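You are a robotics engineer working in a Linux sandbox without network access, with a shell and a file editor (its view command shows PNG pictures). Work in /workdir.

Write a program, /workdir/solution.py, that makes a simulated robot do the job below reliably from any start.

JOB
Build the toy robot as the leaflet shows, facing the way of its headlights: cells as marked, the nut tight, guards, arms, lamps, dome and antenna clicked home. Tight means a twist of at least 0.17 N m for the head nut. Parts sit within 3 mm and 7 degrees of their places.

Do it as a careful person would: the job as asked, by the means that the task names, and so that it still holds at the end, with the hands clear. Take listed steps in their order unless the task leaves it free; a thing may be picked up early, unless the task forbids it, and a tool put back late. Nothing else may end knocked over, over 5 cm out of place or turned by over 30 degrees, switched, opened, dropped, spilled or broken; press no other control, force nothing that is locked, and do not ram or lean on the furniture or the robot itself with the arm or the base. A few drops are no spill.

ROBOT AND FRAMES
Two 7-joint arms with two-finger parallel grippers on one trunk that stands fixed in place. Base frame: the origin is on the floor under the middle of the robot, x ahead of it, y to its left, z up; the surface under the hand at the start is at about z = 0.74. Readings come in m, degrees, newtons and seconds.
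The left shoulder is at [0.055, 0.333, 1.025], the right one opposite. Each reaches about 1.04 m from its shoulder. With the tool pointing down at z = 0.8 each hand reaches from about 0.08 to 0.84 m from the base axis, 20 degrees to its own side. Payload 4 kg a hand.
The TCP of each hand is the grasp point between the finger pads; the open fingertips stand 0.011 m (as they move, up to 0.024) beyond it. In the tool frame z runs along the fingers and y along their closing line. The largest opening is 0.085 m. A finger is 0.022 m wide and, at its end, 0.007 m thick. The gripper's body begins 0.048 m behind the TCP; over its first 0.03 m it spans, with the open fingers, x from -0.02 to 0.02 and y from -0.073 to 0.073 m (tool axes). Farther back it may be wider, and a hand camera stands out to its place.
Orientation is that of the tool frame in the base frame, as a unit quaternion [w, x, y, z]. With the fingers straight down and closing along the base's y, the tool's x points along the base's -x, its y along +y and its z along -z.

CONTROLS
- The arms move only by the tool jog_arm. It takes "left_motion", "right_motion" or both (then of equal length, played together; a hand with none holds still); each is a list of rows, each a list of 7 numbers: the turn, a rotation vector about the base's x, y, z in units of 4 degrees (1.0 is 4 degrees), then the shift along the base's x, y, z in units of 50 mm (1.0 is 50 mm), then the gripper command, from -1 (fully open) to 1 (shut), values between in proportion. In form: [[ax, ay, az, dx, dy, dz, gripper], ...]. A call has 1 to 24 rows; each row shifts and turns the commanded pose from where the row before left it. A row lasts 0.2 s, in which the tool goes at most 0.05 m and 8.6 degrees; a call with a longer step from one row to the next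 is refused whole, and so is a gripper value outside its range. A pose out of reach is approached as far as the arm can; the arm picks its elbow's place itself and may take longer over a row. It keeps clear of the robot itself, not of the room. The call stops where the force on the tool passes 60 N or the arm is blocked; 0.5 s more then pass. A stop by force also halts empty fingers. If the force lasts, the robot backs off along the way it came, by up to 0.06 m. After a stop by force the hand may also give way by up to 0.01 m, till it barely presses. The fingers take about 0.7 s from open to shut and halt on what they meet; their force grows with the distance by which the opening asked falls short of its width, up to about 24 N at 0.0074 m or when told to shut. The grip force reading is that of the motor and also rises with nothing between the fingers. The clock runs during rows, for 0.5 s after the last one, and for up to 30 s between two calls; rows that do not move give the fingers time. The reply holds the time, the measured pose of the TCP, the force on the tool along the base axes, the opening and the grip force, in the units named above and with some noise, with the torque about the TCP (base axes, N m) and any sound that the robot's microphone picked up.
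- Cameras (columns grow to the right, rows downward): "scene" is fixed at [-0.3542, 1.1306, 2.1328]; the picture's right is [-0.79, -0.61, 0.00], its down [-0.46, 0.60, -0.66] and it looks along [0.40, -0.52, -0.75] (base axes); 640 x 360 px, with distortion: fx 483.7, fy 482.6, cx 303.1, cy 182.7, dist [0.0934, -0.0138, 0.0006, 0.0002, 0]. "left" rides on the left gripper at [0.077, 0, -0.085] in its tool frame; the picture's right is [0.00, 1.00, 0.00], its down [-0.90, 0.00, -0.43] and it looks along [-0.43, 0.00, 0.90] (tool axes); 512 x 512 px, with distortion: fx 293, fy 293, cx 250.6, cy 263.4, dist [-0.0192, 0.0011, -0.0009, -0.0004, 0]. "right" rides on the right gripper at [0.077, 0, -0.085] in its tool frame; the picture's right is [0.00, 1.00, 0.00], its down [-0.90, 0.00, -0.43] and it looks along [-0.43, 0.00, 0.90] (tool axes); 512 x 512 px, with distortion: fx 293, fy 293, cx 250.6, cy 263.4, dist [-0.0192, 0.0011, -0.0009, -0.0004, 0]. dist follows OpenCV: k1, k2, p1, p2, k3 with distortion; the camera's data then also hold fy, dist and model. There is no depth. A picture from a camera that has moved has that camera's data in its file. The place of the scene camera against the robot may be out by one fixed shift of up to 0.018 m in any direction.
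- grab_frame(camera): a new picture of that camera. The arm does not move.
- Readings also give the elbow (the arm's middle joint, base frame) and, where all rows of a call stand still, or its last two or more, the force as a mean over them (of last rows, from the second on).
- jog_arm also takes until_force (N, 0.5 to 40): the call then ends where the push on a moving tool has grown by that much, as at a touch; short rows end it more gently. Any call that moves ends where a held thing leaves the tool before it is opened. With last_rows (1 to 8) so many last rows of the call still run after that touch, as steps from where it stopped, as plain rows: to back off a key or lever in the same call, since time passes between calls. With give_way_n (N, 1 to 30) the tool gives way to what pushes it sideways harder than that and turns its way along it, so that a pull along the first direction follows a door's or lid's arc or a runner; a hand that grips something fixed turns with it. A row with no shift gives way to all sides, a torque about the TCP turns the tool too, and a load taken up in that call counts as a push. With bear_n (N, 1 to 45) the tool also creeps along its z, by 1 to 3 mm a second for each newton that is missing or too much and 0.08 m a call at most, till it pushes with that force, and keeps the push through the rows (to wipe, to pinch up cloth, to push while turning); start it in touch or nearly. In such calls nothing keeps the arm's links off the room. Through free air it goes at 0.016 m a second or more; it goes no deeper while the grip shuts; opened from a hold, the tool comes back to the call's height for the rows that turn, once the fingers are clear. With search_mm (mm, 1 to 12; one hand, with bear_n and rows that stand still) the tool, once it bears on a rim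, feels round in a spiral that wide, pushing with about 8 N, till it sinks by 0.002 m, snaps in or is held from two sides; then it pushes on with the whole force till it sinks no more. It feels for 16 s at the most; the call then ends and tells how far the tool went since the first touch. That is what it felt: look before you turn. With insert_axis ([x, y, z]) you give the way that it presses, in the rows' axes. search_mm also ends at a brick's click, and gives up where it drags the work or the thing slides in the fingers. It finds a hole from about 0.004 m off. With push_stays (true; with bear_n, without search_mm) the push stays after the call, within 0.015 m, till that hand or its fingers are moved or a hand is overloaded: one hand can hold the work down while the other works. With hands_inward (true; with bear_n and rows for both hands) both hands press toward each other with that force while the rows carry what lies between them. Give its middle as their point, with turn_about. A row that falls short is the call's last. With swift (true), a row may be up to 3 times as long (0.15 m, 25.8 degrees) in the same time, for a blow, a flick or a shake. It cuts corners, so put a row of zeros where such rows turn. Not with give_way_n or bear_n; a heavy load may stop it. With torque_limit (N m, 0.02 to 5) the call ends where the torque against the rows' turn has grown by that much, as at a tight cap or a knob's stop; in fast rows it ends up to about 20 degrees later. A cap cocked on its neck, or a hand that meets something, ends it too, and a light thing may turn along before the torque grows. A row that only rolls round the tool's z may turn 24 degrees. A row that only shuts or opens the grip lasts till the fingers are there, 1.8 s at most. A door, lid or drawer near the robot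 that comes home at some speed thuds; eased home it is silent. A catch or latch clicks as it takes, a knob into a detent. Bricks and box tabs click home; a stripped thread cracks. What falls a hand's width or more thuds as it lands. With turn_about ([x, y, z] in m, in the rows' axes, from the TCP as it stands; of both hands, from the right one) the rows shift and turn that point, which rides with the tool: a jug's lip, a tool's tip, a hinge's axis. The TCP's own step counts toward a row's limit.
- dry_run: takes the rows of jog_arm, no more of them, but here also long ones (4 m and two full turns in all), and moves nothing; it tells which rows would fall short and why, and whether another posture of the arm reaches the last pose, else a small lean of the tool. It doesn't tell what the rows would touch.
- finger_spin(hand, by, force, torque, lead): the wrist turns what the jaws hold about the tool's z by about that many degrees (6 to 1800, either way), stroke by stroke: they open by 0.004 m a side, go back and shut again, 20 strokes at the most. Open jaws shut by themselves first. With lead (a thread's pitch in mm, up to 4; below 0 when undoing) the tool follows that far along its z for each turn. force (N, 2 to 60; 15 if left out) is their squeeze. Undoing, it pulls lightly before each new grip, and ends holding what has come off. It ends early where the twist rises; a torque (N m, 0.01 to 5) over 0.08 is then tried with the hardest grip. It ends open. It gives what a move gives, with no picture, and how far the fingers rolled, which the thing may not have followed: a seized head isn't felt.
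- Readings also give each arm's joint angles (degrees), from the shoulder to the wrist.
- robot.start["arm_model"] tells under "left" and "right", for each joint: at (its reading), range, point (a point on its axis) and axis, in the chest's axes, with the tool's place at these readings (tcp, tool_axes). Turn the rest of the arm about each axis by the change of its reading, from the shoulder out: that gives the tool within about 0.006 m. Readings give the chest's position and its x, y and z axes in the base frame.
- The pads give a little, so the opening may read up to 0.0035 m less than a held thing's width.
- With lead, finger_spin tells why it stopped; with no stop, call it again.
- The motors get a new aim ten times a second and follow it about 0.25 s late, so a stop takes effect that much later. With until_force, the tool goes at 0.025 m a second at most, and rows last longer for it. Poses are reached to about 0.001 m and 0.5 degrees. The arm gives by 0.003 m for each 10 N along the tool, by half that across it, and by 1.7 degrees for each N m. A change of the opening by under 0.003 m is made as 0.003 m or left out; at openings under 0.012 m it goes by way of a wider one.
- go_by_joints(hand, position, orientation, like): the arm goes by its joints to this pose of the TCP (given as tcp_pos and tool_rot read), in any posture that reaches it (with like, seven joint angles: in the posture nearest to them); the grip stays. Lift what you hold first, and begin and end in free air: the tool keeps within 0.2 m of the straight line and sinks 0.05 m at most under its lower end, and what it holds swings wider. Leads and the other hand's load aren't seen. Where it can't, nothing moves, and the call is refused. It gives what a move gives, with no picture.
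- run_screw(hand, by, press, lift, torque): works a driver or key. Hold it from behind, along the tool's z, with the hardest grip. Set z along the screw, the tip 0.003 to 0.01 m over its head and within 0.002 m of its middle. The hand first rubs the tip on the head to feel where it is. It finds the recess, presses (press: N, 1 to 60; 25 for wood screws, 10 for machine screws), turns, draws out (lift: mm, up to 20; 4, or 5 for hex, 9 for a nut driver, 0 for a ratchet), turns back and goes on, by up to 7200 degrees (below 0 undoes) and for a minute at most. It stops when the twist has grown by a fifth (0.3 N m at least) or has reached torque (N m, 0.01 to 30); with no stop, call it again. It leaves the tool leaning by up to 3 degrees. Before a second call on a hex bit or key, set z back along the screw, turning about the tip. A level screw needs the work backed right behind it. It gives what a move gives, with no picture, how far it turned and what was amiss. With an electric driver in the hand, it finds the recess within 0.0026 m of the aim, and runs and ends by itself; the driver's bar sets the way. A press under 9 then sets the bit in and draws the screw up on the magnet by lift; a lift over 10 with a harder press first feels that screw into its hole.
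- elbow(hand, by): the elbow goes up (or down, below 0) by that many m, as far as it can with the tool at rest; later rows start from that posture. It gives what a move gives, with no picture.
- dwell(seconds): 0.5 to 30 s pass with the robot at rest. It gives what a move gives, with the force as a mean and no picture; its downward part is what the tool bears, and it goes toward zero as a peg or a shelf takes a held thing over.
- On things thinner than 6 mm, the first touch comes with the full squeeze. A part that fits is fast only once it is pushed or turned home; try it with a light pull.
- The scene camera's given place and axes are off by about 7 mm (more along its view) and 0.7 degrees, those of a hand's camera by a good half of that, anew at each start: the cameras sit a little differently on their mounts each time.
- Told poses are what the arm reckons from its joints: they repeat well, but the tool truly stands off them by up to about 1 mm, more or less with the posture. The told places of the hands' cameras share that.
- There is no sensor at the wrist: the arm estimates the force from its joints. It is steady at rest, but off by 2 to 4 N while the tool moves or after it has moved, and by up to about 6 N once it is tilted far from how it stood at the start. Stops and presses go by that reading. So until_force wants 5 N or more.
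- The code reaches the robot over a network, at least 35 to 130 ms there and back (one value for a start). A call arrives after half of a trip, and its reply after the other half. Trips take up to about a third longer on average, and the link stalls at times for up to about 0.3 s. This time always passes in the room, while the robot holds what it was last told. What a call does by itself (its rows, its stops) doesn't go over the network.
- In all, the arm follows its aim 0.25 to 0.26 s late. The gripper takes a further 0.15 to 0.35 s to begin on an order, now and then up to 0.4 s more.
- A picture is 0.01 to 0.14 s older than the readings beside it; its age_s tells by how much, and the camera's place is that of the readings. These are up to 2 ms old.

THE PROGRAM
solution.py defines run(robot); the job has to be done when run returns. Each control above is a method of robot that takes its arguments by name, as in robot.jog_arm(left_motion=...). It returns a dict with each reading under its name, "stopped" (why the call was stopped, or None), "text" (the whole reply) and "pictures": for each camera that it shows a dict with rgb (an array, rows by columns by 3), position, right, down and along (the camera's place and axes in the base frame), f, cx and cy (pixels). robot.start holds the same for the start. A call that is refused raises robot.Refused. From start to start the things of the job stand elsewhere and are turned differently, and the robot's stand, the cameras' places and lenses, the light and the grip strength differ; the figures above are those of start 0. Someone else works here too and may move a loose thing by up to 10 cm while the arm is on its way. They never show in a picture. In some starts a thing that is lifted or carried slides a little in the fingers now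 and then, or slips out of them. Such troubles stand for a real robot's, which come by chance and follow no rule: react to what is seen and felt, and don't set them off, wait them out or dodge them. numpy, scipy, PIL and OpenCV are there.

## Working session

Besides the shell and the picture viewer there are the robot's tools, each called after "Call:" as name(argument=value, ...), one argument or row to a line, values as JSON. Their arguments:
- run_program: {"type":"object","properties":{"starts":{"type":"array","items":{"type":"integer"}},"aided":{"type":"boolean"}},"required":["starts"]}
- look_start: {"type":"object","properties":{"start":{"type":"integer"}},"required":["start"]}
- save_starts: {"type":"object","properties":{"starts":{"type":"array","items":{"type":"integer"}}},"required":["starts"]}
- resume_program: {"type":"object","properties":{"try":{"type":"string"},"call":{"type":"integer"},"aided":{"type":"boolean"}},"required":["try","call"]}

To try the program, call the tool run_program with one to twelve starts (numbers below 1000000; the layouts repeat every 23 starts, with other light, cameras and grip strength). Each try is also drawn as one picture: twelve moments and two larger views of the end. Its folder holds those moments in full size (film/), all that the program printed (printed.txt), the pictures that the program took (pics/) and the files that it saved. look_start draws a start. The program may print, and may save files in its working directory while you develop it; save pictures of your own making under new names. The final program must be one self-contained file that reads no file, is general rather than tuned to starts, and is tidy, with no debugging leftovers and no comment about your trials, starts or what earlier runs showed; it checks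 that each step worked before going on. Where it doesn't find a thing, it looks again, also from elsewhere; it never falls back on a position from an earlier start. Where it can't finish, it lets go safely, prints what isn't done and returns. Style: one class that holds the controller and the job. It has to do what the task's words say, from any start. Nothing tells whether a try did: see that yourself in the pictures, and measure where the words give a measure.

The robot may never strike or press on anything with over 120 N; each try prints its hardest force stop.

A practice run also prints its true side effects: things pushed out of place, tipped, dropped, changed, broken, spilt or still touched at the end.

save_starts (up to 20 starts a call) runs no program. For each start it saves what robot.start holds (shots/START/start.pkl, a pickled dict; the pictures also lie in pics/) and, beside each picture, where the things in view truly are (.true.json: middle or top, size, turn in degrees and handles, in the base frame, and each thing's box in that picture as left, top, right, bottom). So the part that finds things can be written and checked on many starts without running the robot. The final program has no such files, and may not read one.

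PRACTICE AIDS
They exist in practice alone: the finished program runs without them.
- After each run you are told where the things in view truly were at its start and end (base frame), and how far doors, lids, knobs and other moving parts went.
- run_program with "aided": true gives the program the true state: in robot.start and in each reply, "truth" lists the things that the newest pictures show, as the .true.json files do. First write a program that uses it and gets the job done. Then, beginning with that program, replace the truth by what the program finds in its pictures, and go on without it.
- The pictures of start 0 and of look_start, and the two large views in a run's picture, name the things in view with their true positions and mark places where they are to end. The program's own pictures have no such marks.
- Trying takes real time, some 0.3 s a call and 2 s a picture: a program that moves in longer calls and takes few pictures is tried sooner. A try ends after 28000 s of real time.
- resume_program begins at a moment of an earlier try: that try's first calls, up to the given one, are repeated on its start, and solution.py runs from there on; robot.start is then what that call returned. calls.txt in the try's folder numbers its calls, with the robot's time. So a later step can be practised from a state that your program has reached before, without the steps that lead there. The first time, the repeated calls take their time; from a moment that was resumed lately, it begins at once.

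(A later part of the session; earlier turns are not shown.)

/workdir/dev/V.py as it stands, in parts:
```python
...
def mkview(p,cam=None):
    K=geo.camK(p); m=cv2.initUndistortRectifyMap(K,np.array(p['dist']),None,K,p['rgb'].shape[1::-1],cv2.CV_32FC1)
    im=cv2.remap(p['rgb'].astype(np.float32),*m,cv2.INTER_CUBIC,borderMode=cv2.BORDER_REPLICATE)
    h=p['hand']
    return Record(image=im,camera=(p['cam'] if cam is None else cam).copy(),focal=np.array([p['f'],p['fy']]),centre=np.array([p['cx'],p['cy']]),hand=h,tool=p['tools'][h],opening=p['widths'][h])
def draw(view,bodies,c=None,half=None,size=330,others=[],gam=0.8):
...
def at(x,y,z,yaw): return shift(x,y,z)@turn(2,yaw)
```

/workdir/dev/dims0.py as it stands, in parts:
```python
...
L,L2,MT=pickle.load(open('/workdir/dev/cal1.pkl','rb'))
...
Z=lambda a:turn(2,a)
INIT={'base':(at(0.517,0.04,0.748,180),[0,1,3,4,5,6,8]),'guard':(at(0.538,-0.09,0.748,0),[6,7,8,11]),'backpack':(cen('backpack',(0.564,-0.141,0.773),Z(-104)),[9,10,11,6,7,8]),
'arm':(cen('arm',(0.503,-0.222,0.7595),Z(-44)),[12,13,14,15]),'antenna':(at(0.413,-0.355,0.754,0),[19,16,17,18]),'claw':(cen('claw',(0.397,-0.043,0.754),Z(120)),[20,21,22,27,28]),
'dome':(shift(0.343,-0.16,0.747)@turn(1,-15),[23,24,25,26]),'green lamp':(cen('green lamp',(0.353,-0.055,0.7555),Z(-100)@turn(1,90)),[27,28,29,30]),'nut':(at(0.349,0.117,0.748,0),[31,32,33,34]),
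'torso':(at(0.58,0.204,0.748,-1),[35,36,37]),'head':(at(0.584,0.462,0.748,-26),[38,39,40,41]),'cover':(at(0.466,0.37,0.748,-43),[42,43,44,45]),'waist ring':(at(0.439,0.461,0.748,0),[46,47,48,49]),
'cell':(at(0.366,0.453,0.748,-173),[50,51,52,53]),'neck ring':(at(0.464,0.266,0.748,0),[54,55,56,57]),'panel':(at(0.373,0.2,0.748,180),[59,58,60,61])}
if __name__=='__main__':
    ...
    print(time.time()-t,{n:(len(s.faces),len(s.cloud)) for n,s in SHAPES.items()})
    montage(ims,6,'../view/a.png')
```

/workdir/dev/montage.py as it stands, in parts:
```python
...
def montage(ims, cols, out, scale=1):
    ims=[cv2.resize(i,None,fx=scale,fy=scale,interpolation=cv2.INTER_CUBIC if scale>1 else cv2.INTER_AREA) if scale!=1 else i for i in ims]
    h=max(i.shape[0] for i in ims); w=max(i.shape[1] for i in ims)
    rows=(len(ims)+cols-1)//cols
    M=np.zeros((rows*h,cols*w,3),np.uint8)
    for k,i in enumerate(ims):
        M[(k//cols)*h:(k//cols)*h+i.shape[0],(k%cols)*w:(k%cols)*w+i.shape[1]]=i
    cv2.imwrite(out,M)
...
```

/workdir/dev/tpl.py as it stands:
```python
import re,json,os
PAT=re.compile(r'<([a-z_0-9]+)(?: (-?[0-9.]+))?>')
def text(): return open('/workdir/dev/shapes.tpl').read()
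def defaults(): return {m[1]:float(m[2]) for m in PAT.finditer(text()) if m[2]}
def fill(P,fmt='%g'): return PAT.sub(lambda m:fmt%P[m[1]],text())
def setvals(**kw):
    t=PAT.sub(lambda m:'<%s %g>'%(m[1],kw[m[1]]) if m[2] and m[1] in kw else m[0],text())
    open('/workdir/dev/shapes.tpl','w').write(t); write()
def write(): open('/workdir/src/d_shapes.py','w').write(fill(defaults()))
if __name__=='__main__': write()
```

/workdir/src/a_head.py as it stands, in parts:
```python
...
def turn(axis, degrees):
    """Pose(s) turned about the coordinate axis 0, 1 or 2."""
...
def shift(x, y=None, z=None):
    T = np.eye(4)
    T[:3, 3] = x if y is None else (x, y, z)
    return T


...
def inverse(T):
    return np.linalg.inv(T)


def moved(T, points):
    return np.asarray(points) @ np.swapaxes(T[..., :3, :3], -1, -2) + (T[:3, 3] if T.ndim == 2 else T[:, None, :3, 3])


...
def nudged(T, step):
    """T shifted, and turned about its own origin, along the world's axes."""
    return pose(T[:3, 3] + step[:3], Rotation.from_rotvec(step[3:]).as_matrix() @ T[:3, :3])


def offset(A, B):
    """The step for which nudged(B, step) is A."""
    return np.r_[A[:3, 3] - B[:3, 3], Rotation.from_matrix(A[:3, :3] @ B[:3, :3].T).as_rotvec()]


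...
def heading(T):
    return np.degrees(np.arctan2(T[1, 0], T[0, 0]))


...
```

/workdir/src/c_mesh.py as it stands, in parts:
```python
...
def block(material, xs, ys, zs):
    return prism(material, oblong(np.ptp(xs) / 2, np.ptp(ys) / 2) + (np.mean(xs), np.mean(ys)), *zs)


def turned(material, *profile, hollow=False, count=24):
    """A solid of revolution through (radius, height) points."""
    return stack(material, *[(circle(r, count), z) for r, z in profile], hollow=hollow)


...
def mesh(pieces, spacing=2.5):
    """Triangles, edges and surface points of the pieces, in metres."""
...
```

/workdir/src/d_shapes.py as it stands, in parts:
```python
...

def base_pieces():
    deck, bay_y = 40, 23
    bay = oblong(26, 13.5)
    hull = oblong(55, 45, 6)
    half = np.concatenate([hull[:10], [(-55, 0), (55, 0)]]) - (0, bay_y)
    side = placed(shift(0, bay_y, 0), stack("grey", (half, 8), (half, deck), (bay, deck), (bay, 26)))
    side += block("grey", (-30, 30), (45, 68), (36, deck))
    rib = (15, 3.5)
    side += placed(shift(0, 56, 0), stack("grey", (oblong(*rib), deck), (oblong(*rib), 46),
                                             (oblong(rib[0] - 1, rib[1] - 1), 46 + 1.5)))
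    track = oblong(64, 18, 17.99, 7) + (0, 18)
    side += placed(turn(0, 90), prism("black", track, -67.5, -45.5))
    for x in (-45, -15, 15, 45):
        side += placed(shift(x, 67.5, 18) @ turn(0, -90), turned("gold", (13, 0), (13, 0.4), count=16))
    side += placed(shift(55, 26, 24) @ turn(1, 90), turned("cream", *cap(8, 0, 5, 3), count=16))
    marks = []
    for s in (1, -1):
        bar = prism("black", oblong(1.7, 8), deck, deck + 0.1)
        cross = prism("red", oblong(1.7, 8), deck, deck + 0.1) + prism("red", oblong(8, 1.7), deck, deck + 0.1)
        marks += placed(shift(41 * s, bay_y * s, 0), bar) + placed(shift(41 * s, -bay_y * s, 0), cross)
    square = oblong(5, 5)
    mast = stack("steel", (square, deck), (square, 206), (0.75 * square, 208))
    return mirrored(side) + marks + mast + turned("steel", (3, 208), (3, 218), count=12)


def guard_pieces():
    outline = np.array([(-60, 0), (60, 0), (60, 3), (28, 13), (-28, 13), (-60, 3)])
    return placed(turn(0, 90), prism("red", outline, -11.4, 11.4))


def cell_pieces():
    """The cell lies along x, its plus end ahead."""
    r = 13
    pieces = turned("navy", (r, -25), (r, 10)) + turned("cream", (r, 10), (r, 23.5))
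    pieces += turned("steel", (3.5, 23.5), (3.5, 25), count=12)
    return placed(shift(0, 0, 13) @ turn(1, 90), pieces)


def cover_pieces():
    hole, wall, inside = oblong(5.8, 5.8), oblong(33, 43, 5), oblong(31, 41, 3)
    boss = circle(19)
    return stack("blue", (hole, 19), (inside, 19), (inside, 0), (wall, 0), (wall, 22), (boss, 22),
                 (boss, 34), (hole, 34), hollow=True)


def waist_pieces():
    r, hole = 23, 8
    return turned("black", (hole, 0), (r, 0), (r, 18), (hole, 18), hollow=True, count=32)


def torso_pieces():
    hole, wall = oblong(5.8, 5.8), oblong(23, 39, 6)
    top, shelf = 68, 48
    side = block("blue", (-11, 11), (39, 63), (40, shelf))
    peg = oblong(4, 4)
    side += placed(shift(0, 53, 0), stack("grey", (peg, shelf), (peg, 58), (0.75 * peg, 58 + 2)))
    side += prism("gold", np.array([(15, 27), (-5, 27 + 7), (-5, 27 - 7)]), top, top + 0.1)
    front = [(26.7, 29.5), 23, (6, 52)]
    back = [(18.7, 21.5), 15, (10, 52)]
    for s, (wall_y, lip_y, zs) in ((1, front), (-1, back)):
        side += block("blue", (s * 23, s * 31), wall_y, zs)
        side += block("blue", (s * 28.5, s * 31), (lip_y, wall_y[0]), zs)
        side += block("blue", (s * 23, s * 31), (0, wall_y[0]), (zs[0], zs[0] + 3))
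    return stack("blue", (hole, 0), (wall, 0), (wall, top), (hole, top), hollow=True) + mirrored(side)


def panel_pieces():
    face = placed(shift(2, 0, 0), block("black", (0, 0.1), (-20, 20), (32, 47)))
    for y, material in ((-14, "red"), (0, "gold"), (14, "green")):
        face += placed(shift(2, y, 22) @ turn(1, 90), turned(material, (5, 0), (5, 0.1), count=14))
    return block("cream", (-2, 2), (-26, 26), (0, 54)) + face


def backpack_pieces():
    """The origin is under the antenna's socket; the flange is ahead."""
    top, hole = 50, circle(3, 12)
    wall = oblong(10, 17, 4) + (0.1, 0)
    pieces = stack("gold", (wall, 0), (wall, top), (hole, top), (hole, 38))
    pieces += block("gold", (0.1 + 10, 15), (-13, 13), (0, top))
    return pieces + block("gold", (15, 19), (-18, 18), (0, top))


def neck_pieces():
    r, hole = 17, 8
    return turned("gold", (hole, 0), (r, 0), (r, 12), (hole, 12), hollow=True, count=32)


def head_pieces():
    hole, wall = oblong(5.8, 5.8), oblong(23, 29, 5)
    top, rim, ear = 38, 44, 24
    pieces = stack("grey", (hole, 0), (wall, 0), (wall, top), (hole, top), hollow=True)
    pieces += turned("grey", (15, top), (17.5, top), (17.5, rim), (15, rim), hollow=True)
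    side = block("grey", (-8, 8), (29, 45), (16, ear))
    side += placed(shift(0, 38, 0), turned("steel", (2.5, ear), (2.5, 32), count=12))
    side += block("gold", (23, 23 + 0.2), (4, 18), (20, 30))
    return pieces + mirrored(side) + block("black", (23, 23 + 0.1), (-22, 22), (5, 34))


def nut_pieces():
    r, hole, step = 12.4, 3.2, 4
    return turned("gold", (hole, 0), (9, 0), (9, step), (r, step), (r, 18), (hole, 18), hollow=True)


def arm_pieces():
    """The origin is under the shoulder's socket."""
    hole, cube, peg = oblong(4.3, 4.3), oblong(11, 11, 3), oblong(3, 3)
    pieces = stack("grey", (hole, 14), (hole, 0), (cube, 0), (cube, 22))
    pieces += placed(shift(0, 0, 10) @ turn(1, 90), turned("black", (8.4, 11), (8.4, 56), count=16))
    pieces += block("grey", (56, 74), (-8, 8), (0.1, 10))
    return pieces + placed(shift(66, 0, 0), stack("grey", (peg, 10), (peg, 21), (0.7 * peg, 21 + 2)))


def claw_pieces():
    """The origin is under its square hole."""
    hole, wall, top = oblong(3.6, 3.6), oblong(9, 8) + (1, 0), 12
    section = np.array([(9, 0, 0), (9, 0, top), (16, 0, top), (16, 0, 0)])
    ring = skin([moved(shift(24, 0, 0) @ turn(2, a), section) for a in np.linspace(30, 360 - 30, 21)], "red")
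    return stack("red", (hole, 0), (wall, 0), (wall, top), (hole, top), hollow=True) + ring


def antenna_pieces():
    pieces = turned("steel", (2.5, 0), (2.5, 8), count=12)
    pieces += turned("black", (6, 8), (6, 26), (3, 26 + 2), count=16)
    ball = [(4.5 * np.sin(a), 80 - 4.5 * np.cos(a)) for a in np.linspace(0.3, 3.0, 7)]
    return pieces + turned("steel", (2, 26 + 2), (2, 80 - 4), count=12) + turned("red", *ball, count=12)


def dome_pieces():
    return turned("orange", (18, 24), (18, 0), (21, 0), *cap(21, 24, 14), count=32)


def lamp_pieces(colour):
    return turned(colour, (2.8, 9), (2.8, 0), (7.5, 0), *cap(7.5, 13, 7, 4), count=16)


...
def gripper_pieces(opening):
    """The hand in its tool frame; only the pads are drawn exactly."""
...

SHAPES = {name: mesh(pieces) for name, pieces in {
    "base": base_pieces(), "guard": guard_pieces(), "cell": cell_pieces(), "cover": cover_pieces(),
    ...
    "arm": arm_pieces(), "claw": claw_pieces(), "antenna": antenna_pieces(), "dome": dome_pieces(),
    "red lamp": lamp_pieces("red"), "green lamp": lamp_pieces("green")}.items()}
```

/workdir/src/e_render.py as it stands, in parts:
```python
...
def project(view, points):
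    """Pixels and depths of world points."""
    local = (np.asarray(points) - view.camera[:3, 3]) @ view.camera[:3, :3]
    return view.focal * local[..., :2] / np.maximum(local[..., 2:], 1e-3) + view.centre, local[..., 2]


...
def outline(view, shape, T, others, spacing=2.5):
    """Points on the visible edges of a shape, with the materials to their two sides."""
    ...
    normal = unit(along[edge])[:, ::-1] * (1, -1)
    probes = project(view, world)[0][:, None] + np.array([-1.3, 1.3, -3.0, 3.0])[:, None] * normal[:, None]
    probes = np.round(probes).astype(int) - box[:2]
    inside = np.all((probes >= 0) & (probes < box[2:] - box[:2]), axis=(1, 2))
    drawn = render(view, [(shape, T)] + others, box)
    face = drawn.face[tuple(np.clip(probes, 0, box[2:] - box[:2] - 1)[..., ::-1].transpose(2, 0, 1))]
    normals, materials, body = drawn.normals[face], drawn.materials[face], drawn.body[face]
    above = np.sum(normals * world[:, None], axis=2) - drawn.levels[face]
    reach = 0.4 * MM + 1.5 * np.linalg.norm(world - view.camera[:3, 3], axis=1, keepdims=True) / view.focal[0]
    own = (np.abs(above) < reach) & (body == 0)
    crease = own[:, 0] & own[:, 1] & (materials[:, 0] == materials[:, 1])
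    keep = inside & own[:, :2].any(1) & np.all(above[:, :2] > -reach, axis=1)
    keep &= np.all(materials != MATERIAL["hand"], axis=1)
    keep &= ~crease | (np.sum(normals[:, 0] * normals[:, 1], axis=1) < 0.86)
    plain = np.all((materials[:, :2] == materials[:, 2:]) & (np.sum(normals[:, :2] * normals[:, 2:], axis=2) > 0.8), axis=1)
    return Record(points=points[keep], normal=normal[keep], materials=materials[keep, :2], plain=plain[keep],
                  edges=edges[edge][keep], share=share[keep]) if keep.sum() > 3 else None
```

View /workdir/view/a.png

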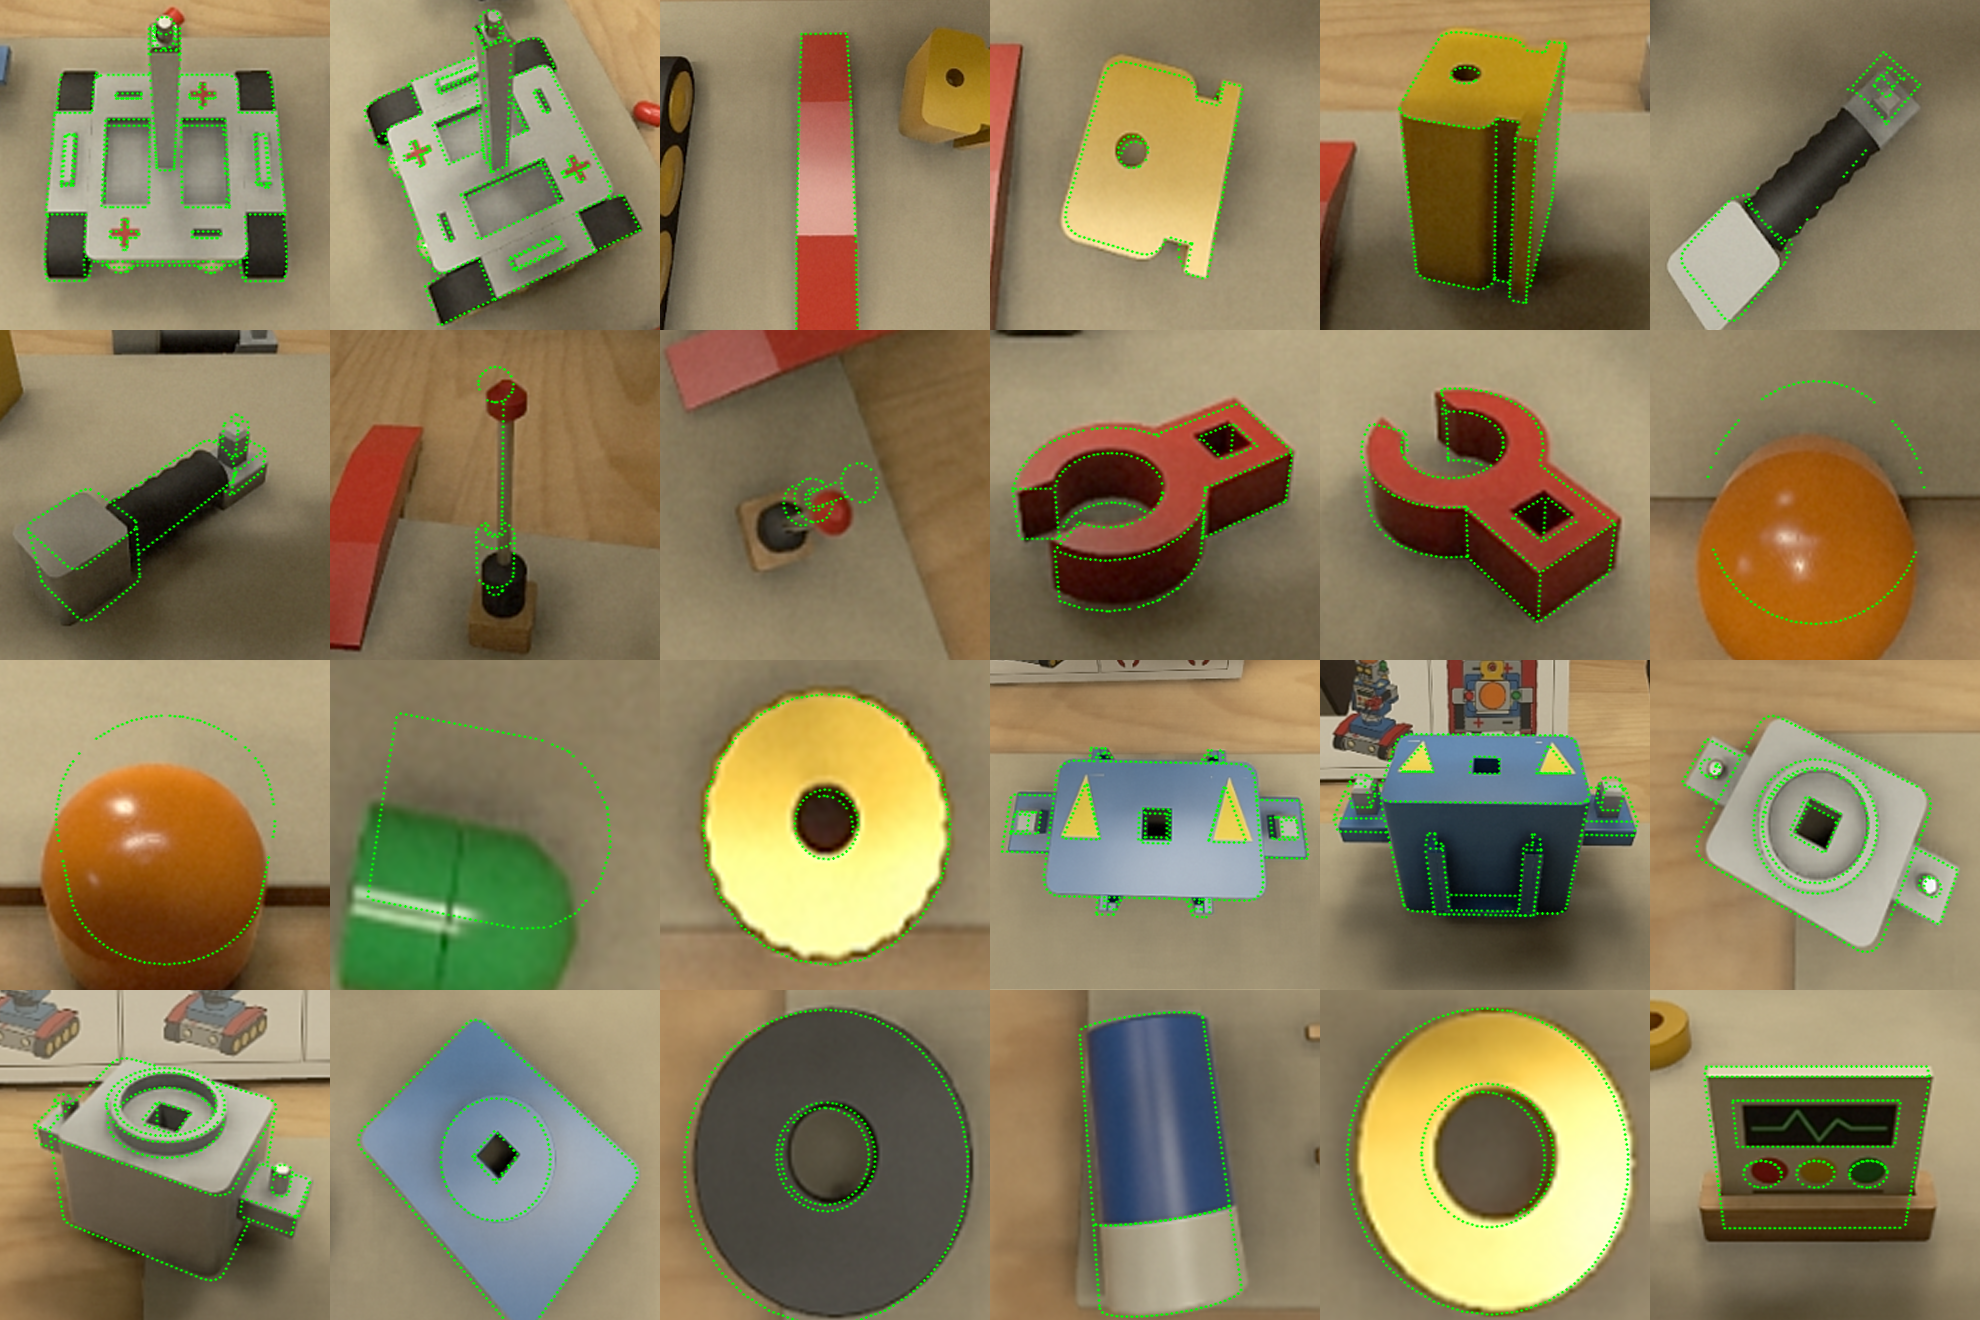

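```bash
cd /workdir; sed -i 's/reach = 0.4 \* MM + 1.5 \* np/reach = 0.8 * MM + 2.5 * np/' src/e_render.py; cat > dev/dims.py <<'E'
from dims0 import *
import tpl
FUN={'base':'base_pieces()','guard':'guard_pieces()','cell':'cell_pieces()','cover':'cover_pieces()','waist ring':'waist_pieces()','torso':'torso_pieces()','panel':'panel_pieces()','backpack':'backpack_pieces()','neck ring':'neck_pieces()','head':'head_pieces()','nut':'nut_pieces()','arm':'arm_pieces()','claw':'claw_pieces()','antenna':'antenna_pieces()','dome':'dome_pieces()','green lamp':'lamp_pieces("green")','grip':'gripper_pieces(%g)'}
def pieces(name,P,w=0.085):
    g=dict(globals()); exec(tpl.fill(P,'%.9f').split('SHAPES =')[0],g); f=FUN[name]
    return eval(f%w if '%' in f else f,g)
def keys(name):
    t=tpl.text(); i=t.index('def '+FUN[name].split('(')[0]); j=t.index('\n\n\n',i)
    return [m[1] for m in tpl.PAT.finditer(t[i:j]) if m[2]]
def gmeasure(view,o,T,reach):
    uv=project(view,moved(T,o.points))[0]; ts=np.arange(-reach-1,reach+1.01,0.5); tan=o.normal[:,::-1]*(1,-1)
    prof=0
    for k in (-1,0,1):
        g=(uv[:,None]+ts[:,None]*o.normal[:,None]+k*tan[:,None]).astype(np.float32)
        prof=prof+cv2.remap(view.image,g[...,0],g[...,1],cv2.INTER_CUBIC)/3
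    G=np.linalg.norm(prof[:,3:]-prof[:,:-3],axis=2)/1.5; tt=(ts[3:]+ts[:-3])/2
    peak=(G[:,1:-1]>=G[:,2:])&(G[:,1:-1]>=G[:,:-2])
    sc=np.sqrt(G[:,1:-1])*peak*np.exp(-.5*(tt[1:-1]/reach)**2); i=sc.argmax(1)+1; r=np.arange(len(i))
    a,b,c=G[r,i-1],G[r,i],G[r,i+1]
    t=tt[i]+0.25*(a-c)/np.minimum(a-2*b+c,-1e-6)
    return uv+np.clip(t,-reach-1,reach+1)[:,None]*o.normal,(sc.max(1)>0)*b**2/(b**2+64)*np.where(o.plain,1,0.35)
def jac(view,o,T):
    W=moved(T,o.points); uv,z=project(view,W); R=view.camera[:3,:3]
    n=o.normal*view.focal
    g=(np.c_[n,-np.sum(o.normal*(uv-view.centre),1)]/z[:,None])@R.T
    return uv,W,g
def fitdims(name,groups,P,free=None,reaches=(6,4,3,2,1.5,1.5),sig=1.5,freeze=(),verbose=True):
    # groups: [pose, views, prior sigma(6), occluders]
    ks=[k for k in keys(name) if k not in freeze] if free is None else free
    P=dict(P); P0=dict(P); nv=sum(len(g[1]) for g in groups); N=len(ks)+6*len(groups)+6*nv
    T0=[g[0].copy() for g in groups]; C0=[[v.camera.copy() for v in g[1]] for g in groups]
    for reach in reaches:
      for rep in range(2):
        H=np.zeros((N,N)); b=np.zeros(N); iv=0; R=[]; cache={}
        for gi,g in enumerate(groups):
            T=g[0]; pi=len(ks)+6*gi
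            for vi,v in enumerate(g[1]):
                w_=v.opening if name=='grip' else 0
                if w_ not in cache:
                    sh=mesh(pieces(name,P,w_),8); D=[]
                    for k in ks:
                        pts=np.concatenate([p[0] for p in pieces(name,{**P,k:P[k]+0.01},w_)])*MM
                        d=(pts-sh.points)/0.01 if len(pts)==len(sh.points) else 0*sh.points
                        d[np.linalg.norm(d,axis=1)>5*MM]=0; D.append(d)
                    cache[w_]=sh,np.array(D).reshape(len(ks),-1,3) if ks else np.zeros((0,len(sh.points),3))
                sh,D=cache[w_]
                ci=len(ks)+6*len(groups)+6*iv; iv+=1
                Tv=v.tool@T if g[4] else T
                oth=list(g[3])+([] if name=='grip' else [(mesh(gripper_pieces(v.opening),20),v.tool)])
                o=outline(v,sh,Tv,oth,2)
                s=np.array([.0004]*3+[.001]*3)*(0.01 if g[4] else 1); H[ci:ci+6,ci:ci+6]+=np.diag(1/s**2); b[ci:ci+6]+=offset(C0[gi][vi],v.camera)/s**2
                if o is None: continue
                tgt,w=gmeasure(v,o,Tv,reach); uv,W,gr=jac(v,o,Tv); r=np.sum((tgt-uv)*o.normal,1)
                w=w/(1+(r/(reach/3))**2)**2; R.append(r[w>0.2])
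                J=np.zeros((len(r),N)); dP=(1-o.share)*D[:,o.edges[:,0]]+o.share*D[:,o.edges[:,1]]
                J[:,:len(ks)]=np.einsum('knj,nj->nk',dP,gr@Tv[:3,:3])
                A=v.tool[:3,:3] if g[4] else np.eye(3)
                J[:,pi:pi+6]=np.c_[gr@A,np.cross(W-Tv[:3,3],gr)@A]; J[:,ci:ci+6]=-np.c_[gr,np.cross(W-v.camera[:3,3],gr)]
                H+=J.T@(J*w[:,None])/0.7**2; b+=J.T@(w*r)/0.7**2
            s=np.array(g[2]); H[pi:pi+6,pi:pi+6]+=np.diag(1/s**2); b[pi:pi+6]+=offset(T0[gi],T)/s**2
        for i,k in enumerate(ks):
            s=sig if reach<5 else 0.05; H[i,i]+=1/s**2; b[i]+=(P0[k]-P[k])/s**2
        x=np.linalg.solve(H,b); iv=0
        for i,k in enumerate(ks): P[k]+=x[i]
        for gi,g in enumerate(groups):
            g[0]=nudged(g[0],x[len(ks)+6*gi:][:6])
            for v in g[1]: v.camera=nudged(v.camera,x[len(ks)+6*len(groups)+6*iv:][:6]); iv+=1
    sd=np.sqrt(np.diag(np.linalg.inv(H)))
    if verbose: print(name,'rms %.2f'%np.concatenate(R).std(),' '.join('%s=%.2f%s'%(k,P[k],'' if sd[i]<.15 else '(%.1f)'%sd[i]) for i,k in enumerate(ks)),[(np.round(g[0][:3,3],4),round(heading(g[0]),1)) for g in groups[:1]])
    return P
FLAT=[.01,.01,1e-5,1e-4,1e-4,.2]; FREE=[.01]*3+[.3]*3
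if __name__=='__main__':
    tpl.setvals(i_f=10,i_t=24,i_bz=84,h_h=39,r_w1=73.5)
    P=tpl.defaults(); ims=[]
    INIT['dome']=(shift(0.339,-0.16,0.745)@turn(1,-22),INIT['dome'][1]); INIT['green lamp']=(shift(-.007,.002,0)@INIT['green lamp'][0],INIT['green lamp'][1])
    INIT['antenna']=(at(0.412,-0.352,0.748,0),[19,16,17,18]); INIT['arm']=(shift(-.002,.002,0)@INIT['arm'][0],INIT['arm'][1])
    for n,(T,ix) in INIT.items():
        if len(sys.argv)>1 and n not in sys.argv[1:]: continue
        T=T.copy()
        if n in('arm',): T[2,3]=0.748
        g=[T,[mkview(L[i]) for i in ix],FREE if n in('dome','green lamp') else [.01,.01,1e-5,.05,.05,.2] if n in('antenna','panel') else FLAT,[],False]
        if n=='panel': g[3]=[(mesh(block('hand',(-8,8),(-32,32),(0,14))),T)]
        if n=='antenna': g[3]=[(mesh(block('hand',(-8,8),(-8,8),(0,9))),T)]
        P=fitdims(n,[g],P,reaches=(10,6,4,3,2,1.5,1.5))
        sh=mesh(pieces(n,P)); INIT[n]=(g[0],ix)
        for v in g[1][:2]: ims.append(draw(v,[(sh,g[0])],half=0.1 if n=='base' else None,c=T[:3,3]+[0,0,.03] if n=='base' else None,size=245))
    pickle.dump((P,INIT),open('dims1.pkl','wb'))
    montage(ims,8,'../view/a.png')
E
cd dev; time python3 dims.py
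```

```text
base rms 0.18 deck=39.86 bay_y=22.98 bay_l=25.74 bay_w=13.42 hull_l=55.07 hull_w=45.09 bay_floor=27.90 fender=67.82 rib_l=14.98 rib_w=3.84 rib_y=56.97 rib_h=46.30 track_l=63.93 track_o=67.82 track_i=46.55 light_y=26.15(0.2) light_z=24.88(0.4) light_r=8.00(0.2) light_h=5.36(0.2) mark_w=1.92 mark_l=7.90 mark_x=41.05 mast=5.04 mast_h=206.54(0.2) mast_t=208.15(0.2) stud=1.99 [(array([0.5184, 0.0399, 0.748 ]), np.float64(-180.0))]
guard rms 0.13 g_end=2.79 g_flat=25.23(0.4) g_h=12.90 g_w=11.52 [(array([ 0.5386, -0.0901,  0.748 ]), np.float64(0.0))]
backpack rms 0.17 k_h=50.03 k_hole=3.17 k_x=10.06 k_y=18.03 k_r=4.19 k_c=0.07 k_fi=14.95 k_ny=13.57 k_fo=19.04 k_fy=18.01 [(array([ 0.5657, -0.1364,  0.748 ]), np.float64(-103.9))]
arm rms 0.22 r_c=11.06 r_r=1.90(0.2) r_peg=3.45 r_h=21.19 r_z=10.42(0.2) r_br=8.38 r_w0=53.90 r_w1=73.42(0.2) r_wy=8.71 r_wb=0.26(0.2) r_wt=9.75(0.2) r_px=64.75 r_ph=21.17(0.2) [(array([ 0.4783, -0.1966,  0.748 ]), np.float64(-48.1))]
antenna rms 0.23 i_f=10.02(1.5) i_r=6.53(0.2) i_t=23.51(0.9) i_br=5.31 i_bz=83.27(0.6) [(array([ 0.4105, -0.3501,  0.748 ]), np.float64(5.1))]
claw rms 0.17 l_hole=3.72 l_x=8.81 l_y=9.00 l_c=-0.14 l_h=11.95 l_ri=8.88 l_ro=16.05 l_cx=22.05 l_a=28.74(0.4) [(array([ 0.4045, -0.0548,  0.748 ]), np.float64(120.0))]
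dome rms 0.24 d_r=20.73 d_w=21.35(0.5) d_h=12.39(0.7) [(array([ 0.332 , -0.1583,  0.7461]), np.float64(2.1))]
green lamp rms 0.22 m_r=7.33 m_w=12.10(0.4) m_h=7.09(0.4) [(array([ 0.3477, -0.0428,  0.7555]), np.float64(174.4))]
nut rms 0.19 u_r=12.12 u_hole=3.22 u_step=4.15(0.3) u_s=8.79(1.2) u_h=18.23(0.3) [(array([0.3496, 0.1172, 0.748 ]), np.float64(4.0))]
torso rms 0.21 t_hole=5.40 t_x=22.97 t_y=39.00 t_r=5.09 t_h=67.95 t_shelf=43.83(0.2) t_sx=11.73 t_sy=63.03 t_sb=39.21(0.4) t_peg=4.48 t_py=52.13 t_ph=56.13(0.2) a_tip=17.60(0.2) a_y=28.14 a_tail=-4.73 a_w=7.10 f_in=26.65(0.2) f_out=30.13(0.2) f_lip=23.32(0.2) f_bot=6.00(1.5) f_top=49.90(0.6) b_in=18.62 b_out=22.00 b_lip=14.91 b_bot=8.34(0.2) b_top=49.73(0.2) t_lipo=30.72 t_lipi=27.87 [(array([0.5803, 0.2032, 0.748 ]), np.float64(-1.1))]
head rms 0.19 h_hole=5.38 h_x=22.96 h_y=26.93 h_r=5.00 h_h=37.77 h_top=43.56 h_ear=23.33 h_ri=14.48 h_ro=17.10 h_ex=8.66 h_ey=44.57 h_eb=14.07(0.2) h_py=36.78 h_pr=2.15 h_ph=31.85(0.2) e_in=4.03(1.4) e_out=18.24(1.4) e_b=20.00(1.5) e_t=30.13(1.4) v_y=21.31(1.2) v_b=5.21(1.4) v_t=34.03(1.5) [(array([0.5842, 0.4612, 0.748 ]), np.float64(-26.3))]
cover rms 0.14 c_hole=5.37 c_x=33.01 c_y=42.97 c_r=5.24 boss=19.79 c_h=20.88 c_top=33.72 [(array([0.4663, 0.3691, 0.748 ]), np.float64(-42.9))]
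waist ring rms 0.18 w_r=22.75 w_hole=7.47 w_h=17.87 [(array([0.4395, 0.4601, 0.748 ]), np.float64(-0.9))]
cell rms 0.23 cell_r=12.64 cell_band=9.67 cell_end=22.98 nub=3.27 [(array([0.3662, 0.4517, 0.748 ]), np.float64(-172.8))]
neck ring rms 0.17 n_r=16.62 n_hole=7.46 n_h=12.15 [(array([0.4642, 0.265 , 0.748 ]), np.float64(-1.0))]
panel rms 0.14 p_sw=18.52 p_sb=32.64(0.3) p_st=45.96(0.3) p_by=12.80 p_bz=23.67(0.4) p_br=4.78 p_w=25.99 p_h=54.31(0.3) [(array([0.3728, 0.1989, 0.748 ]), np.float64(180.0))]
real	0m18.400s
user	0m24.413s
sys	0m0.347s
```

View /workdir/view/a.png

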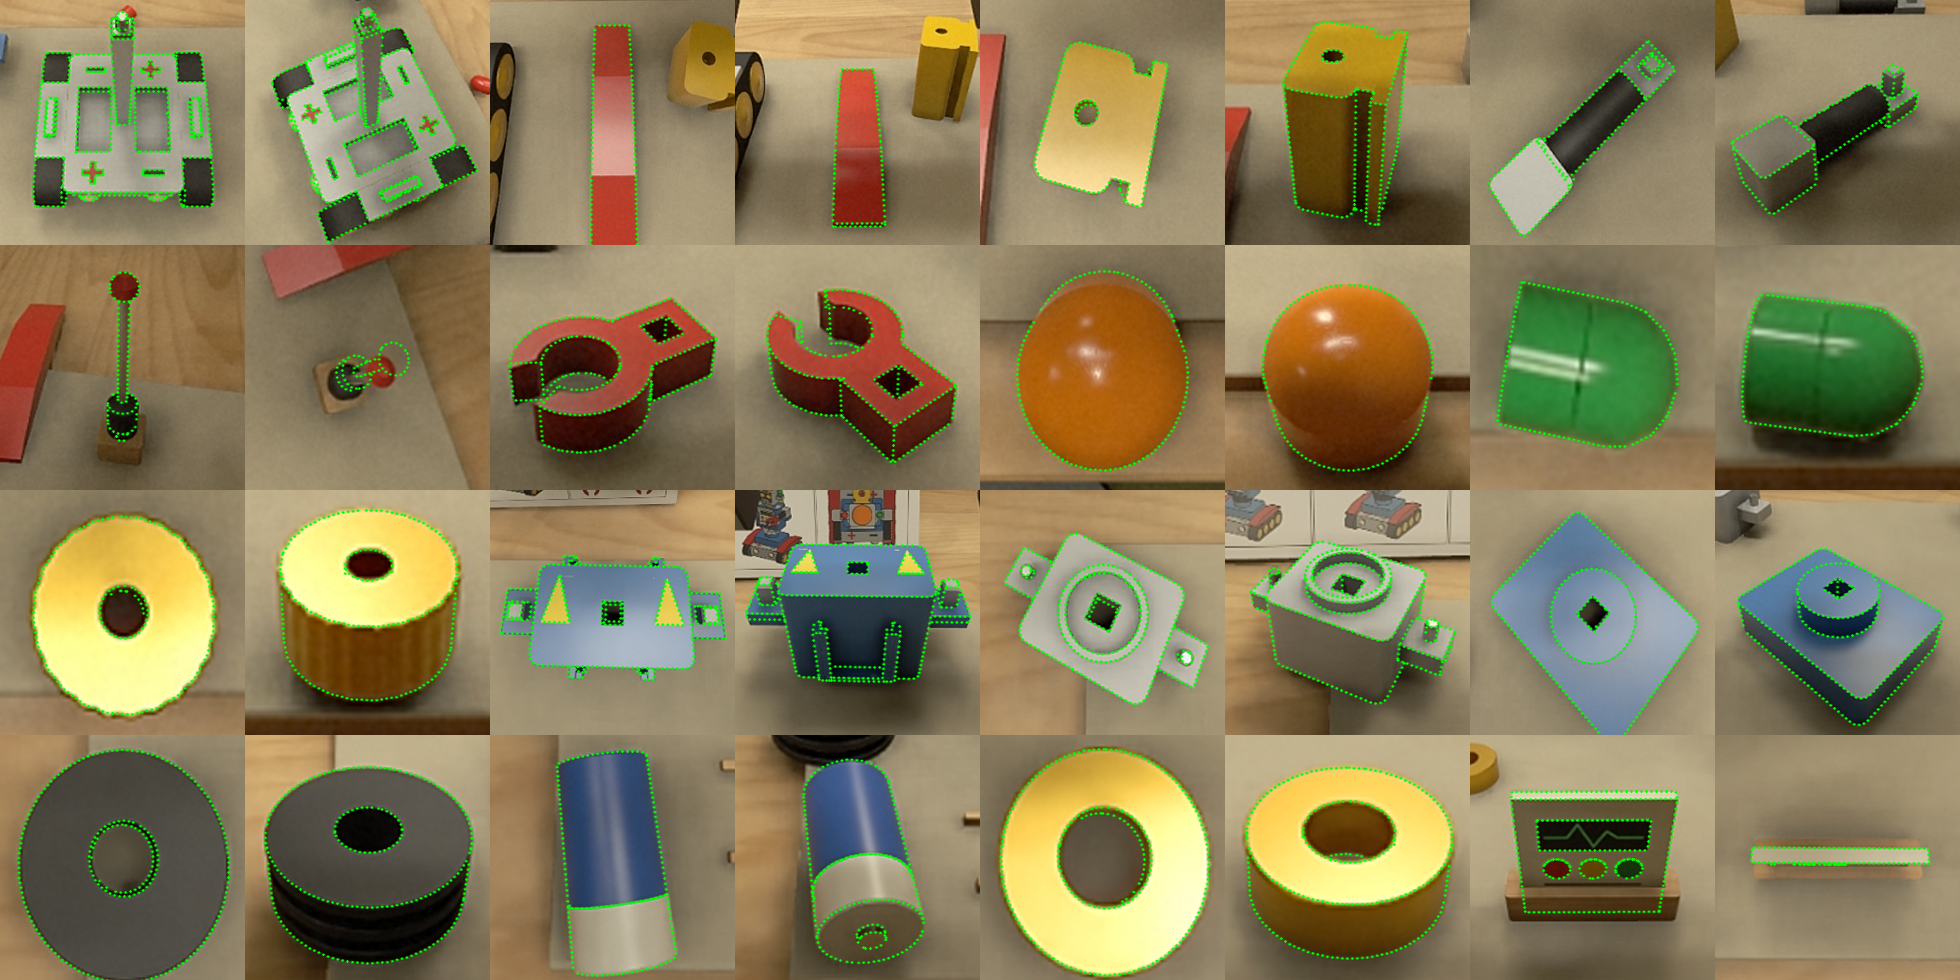

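```bash
cd /workdir/dev; python3 - <<'E'
from dims import *
tpl.setvals(bay_l=25.75,bay_w=13.4,bay_floor=28,rib_w=3.9,rib_y=57,rib_h=46.4,track_o=67.8,track_i=46.4,light_z=25,light_h=5.3,mark_w=1.95,mast_h=206.5,g_end=2.8,g_flat=25,g_w=11.5,k_hole=3.2,k_y=18,k_c=0,k_ny=13.5,r_r=2,r_peg=3.5,r_h=21.2,r_z=10.4,r_w0=54,r_w1=74,r_wy=8.8,r_wb=0,r_px=65,r_ph=21.2,
 l_hole=3.8,l_y=9,l_c=0,l_ri=8.9,l_cx=22,l_a=29,d_r=20.75,d_w=21.5,d_h=12.5,m_r=7.35,m_w=12.3,m_h=7.2,u_r=12.15,t_hole=5.4,t_r=5,t_shelf=44,t_sx=11.8,t_sb=36,t_peg=4.5,t_py=52,t_ph=56.2,a_tip=17.8,a_y=28,a_tail=-4.8,f_out=30,f_lip=23.2,f_top=50,b_out=22,b_bot=8,b_top=50,t_lipo=30.8,t_lipi=28,f_bot=8,
 h_hole=5.4,h_y=27,h_h=38,h_ear=23.5,h_ri=14.5,h_ro=17.1,h_ex=8.8,h_eb=14,h_py=37,h_pr=2.3,h_ph=32,c_hole=5.4,boss=19.8,c_h=21,w_r=22.75,w_hole=7.5,cell_r=12.8,cell_band=9.7,cell_end=23.2,nub=3.3,n_r=16.7,n_hole=7.5,p_sw=18.5,p_sb=32.5,p_st=46,p_by=12.8,p_bz=23.6,p_br=4.8,i_bz=72,i_br=5,i_r=6.5,i_t=22)
P=tpl.defaults(); ims=[]
G=[[np.eye(4),[mkview(p) for p in L2[:10] if p['hand']==h],[.002]*3+[.01]*3,[],True] for h in HANDS]
P=fitdims('grip',G,P,freeze=('q_tip',),reaches=(6,4,3,2,1.5))
for g in G:
    print(offset(g[0],np.eye(4))*1000)
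    for v in g[1]:
        gg=[g[0].copy(),[v],[1e-5,1e-5,.002]+[1e-4]*3,[],True]; fitdims('grip',[gg],P,free=[],reaches=(2,),verbose=False); print(v.opening,offset(gg[0],g[0])[2]*1000)
for v in G[0][1][0:5:2]+G[1][1][:1]: ims.append(draw(v,[(mesh(pieces('grip',P,v.opening)),v.tool@(G[0] if v.hand=='left' else G[1])[0])],c=v.tool[:3,3],half=0.08 if v.opening>.05 else .05,size=490,gam=.5))
for i in (25,27,34,36,22,30,28,16):
    p=L2[i]; v=mkview(p); T=p['tools']['right']; uv,d=project(v,moved(T,[0,0,.025 if i<28 else .02])); r=(.05 if i in(25,27,16,22) else .03)/d*293; s=490/(2*r)
    ims.append(cv2.warpAffine((255*(np.clip(v.image,0,255)/255)**.7)[:,:,::-1].astype(np.uint8),np.array([[-s,0,245+s*uv[0]],[0,-s,245+s*uv[1]]]),(490,490),flags=cv2.INTER_CUBIC))
montage(ims,4,'../view/a.png',0.8)
E
```

```text
grip rms 0.27 q_gap=0.01 q_x=10.86 q_t=6.74 [(array([-0.0007, -0.0005, -0.0002]), np.float64(-0.1))]
[ -0.7495  -0.5351  -0.1501   1.315  -25.6227  -0.9845]
0.085 0.07860571876957621
0.0605 0.06824986755337438
0.0406 0.12213466462089725
0.0203 -0.1286244682274043
0.0 -0.37733356682119024
[ -0.5826   0.0728  -0.5578   1.648  -14.3639  -0.5134]
0.085 0.08669896276901991
0.0605 0.1982557282814138
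0.0402 0.037023665165304635
0.0199 -0.0903252156512443
0.0 -0.23019242304540008
```

View /workdir/view/a.png

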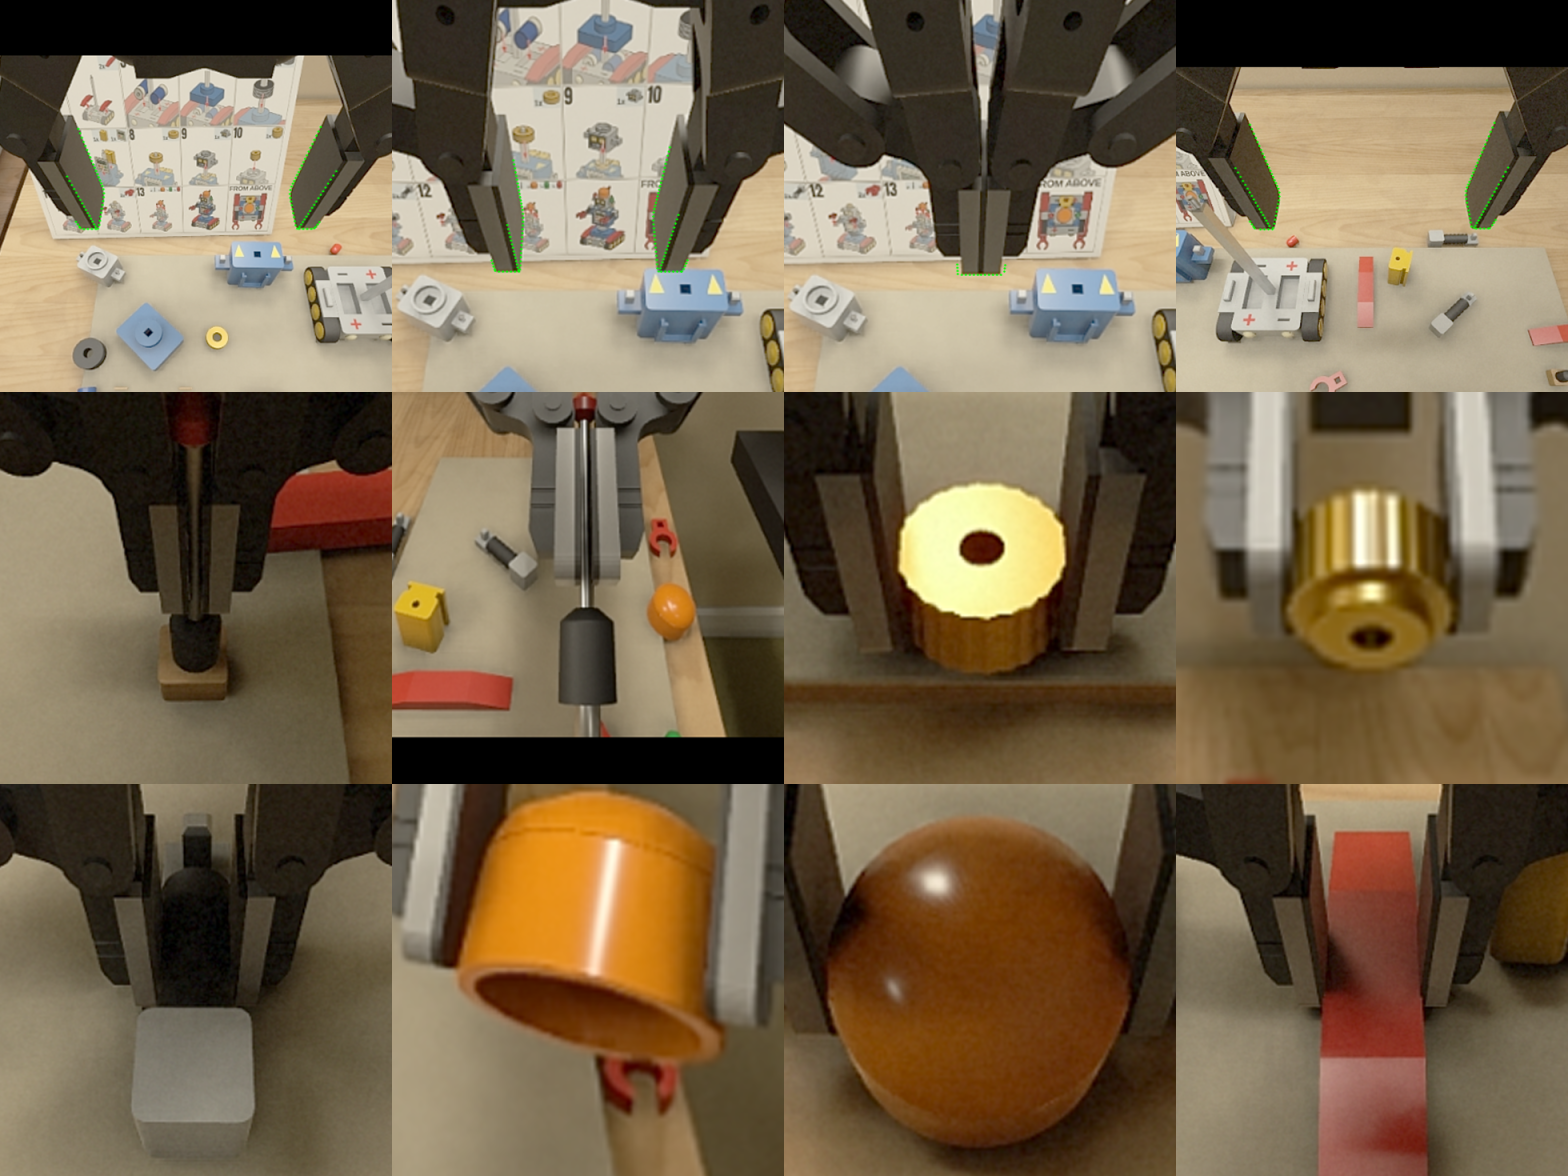

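```bash
cd /workdir/dev; python3 - <<'E'
from dims import *
tpl.setvals(i_bz=83,i_br=5.2,i_r=6.8,i_t=28.5,q_t=6.7)
t=tpl.text().replace('turned("steel", (2.5, 0), (2.5, <i_f 10>), count=12)','turned("steel", (<i_p 2.8>, <i_0 1>), (<i_p>, <i_f 10>), count=12)').replace('(18, 24), (18, 0), (<d_r 20.75>, 0)','(<d_i 17.6>, 22), (<d_i>, 0), (<d_r 20.75>, 0)').replace('(2.8, 9), (2.8, 0)','(<m_i 2.8>, 9), (<m_i>, 0)')
open('shapes.tpl','w').write(t); tpl.write()
P=tpl.defaults(); ims=[]; _,INIT=pickle.load(open('dims1.pkl','rb'))
def held(n,i0,i1,T): return L2[i1]['tools']['right']@inverse(L2[i0]['tools']['right'])@T
def other(i): return [(mesh(gripper_pieces(L2[i]['widths']['right'])),L2[i]['tools']['right'])]
T=at(0.414,-0.352,0.748,0)
G=[[T,[mkview(L[19])],[.01,.01,1e-5,.03,.03,.01],[(mesh(block('hand',(-8,8),(-8,8),(0,9))),T)],False],[held('',25,27,T),[mkview(L2[27])],[.002]*3+[.03]*3,other(27),False],[held('',25,26,T),[mkview(L2[26])],[.002]*3+[.03]*3,other(26),False],[T,[mkview(L2[25])],[.003,.003,1e-5,.03,.03,.01],[(mesh(block('hand',(-8,8),(-8,8),(0,9))),T)],False]]
P=fitdims('antenna',G,P,reaches=(10,6,4,3,2,1.5))
for g in G: ims.append(draw(g[1][0],[(mesh(pieces('antenna',P)),g[0])],others=g[3]))
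for n,i0,i1 in (('nut',34,36),('dome',28,30),('green lamp',31,33)):
    G=[[INIT[n][0],[mkview(L[i]) for i in INIT[n][1]],FLAT if n=='nut' else FREE,[],False],[held('',i0,i1,INIT[n][0]),[mkview(L2[i1])],[.002]*3+[.1]*3,other(i1),False]]
    P=fitdims(n,G,P,reaches=(10,6,4,3,2,1.5)); g=G[1]; ims.append(draw(g[1][0],[(mesh(pieces(n,P)),g[0])],others=g[3]))
v=mkview(L2[46]); ims.append(draw(v,[(SHAPES['panel'],INIT['panel'][0])]))
Q=pickle.load(open('dims1.pkl','rb'))[0]
T=INIT['torso'][0]
for i in (36,37): ims.append(draw(mkview(L[i]),[(mesh(pieces('torso',P)),T)],half=.05,gam=.5))
T=L2[45]['tools']['left']@inverse(L2[43]['tools']['left'])@shift(0,.003,0)@T
for i in (44,45): ims.append(draw(mkview(L2[i]),[(mesh(pieces('torso',P)),L2[i]['tools']['left']@inverse(L2[43]['tools']['left'])@INIT['torso'][0])],half=.06,gam=.5))
montage(ims,6,'../view/a.png')
E
```

```text
antenna rms 0.27 i_p=3.57(0.9) i_0=0.99(1.4) i_f=9.60(0.9) i_r=6.47 i_t=29.10(0.8) i_br=5.29 i_bz=84.13(0.9) [(array([ 0.4158, -0.3491,  0.748 ]), np.float64(-0.1))]
nut rms 0.20 u_r=12.14 u_hole=3.23 u_step=4.01(0.2) u_s=8.67(0.2) u_h=18.08(0.2) [(array([0.3496, 0.1172, 0.748 ]), np.float64(4.4))]
dome rms 0.24 d_i=19.05(0.3) d_r=20.83 d_w=20.70(0.4) d_h=13.14(0.6) [(array([ 0.3317, -0.1582,  0.7463]), np.float64(4.5))]
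green lamp rms 0.23 m_i=3.20 m_r=7.36 m_w=11.90(0.3) m_h=7.20(0.4) [(array([ 0.3477, -0.0428,  0.7554]), np.float64(-179.4))]
```

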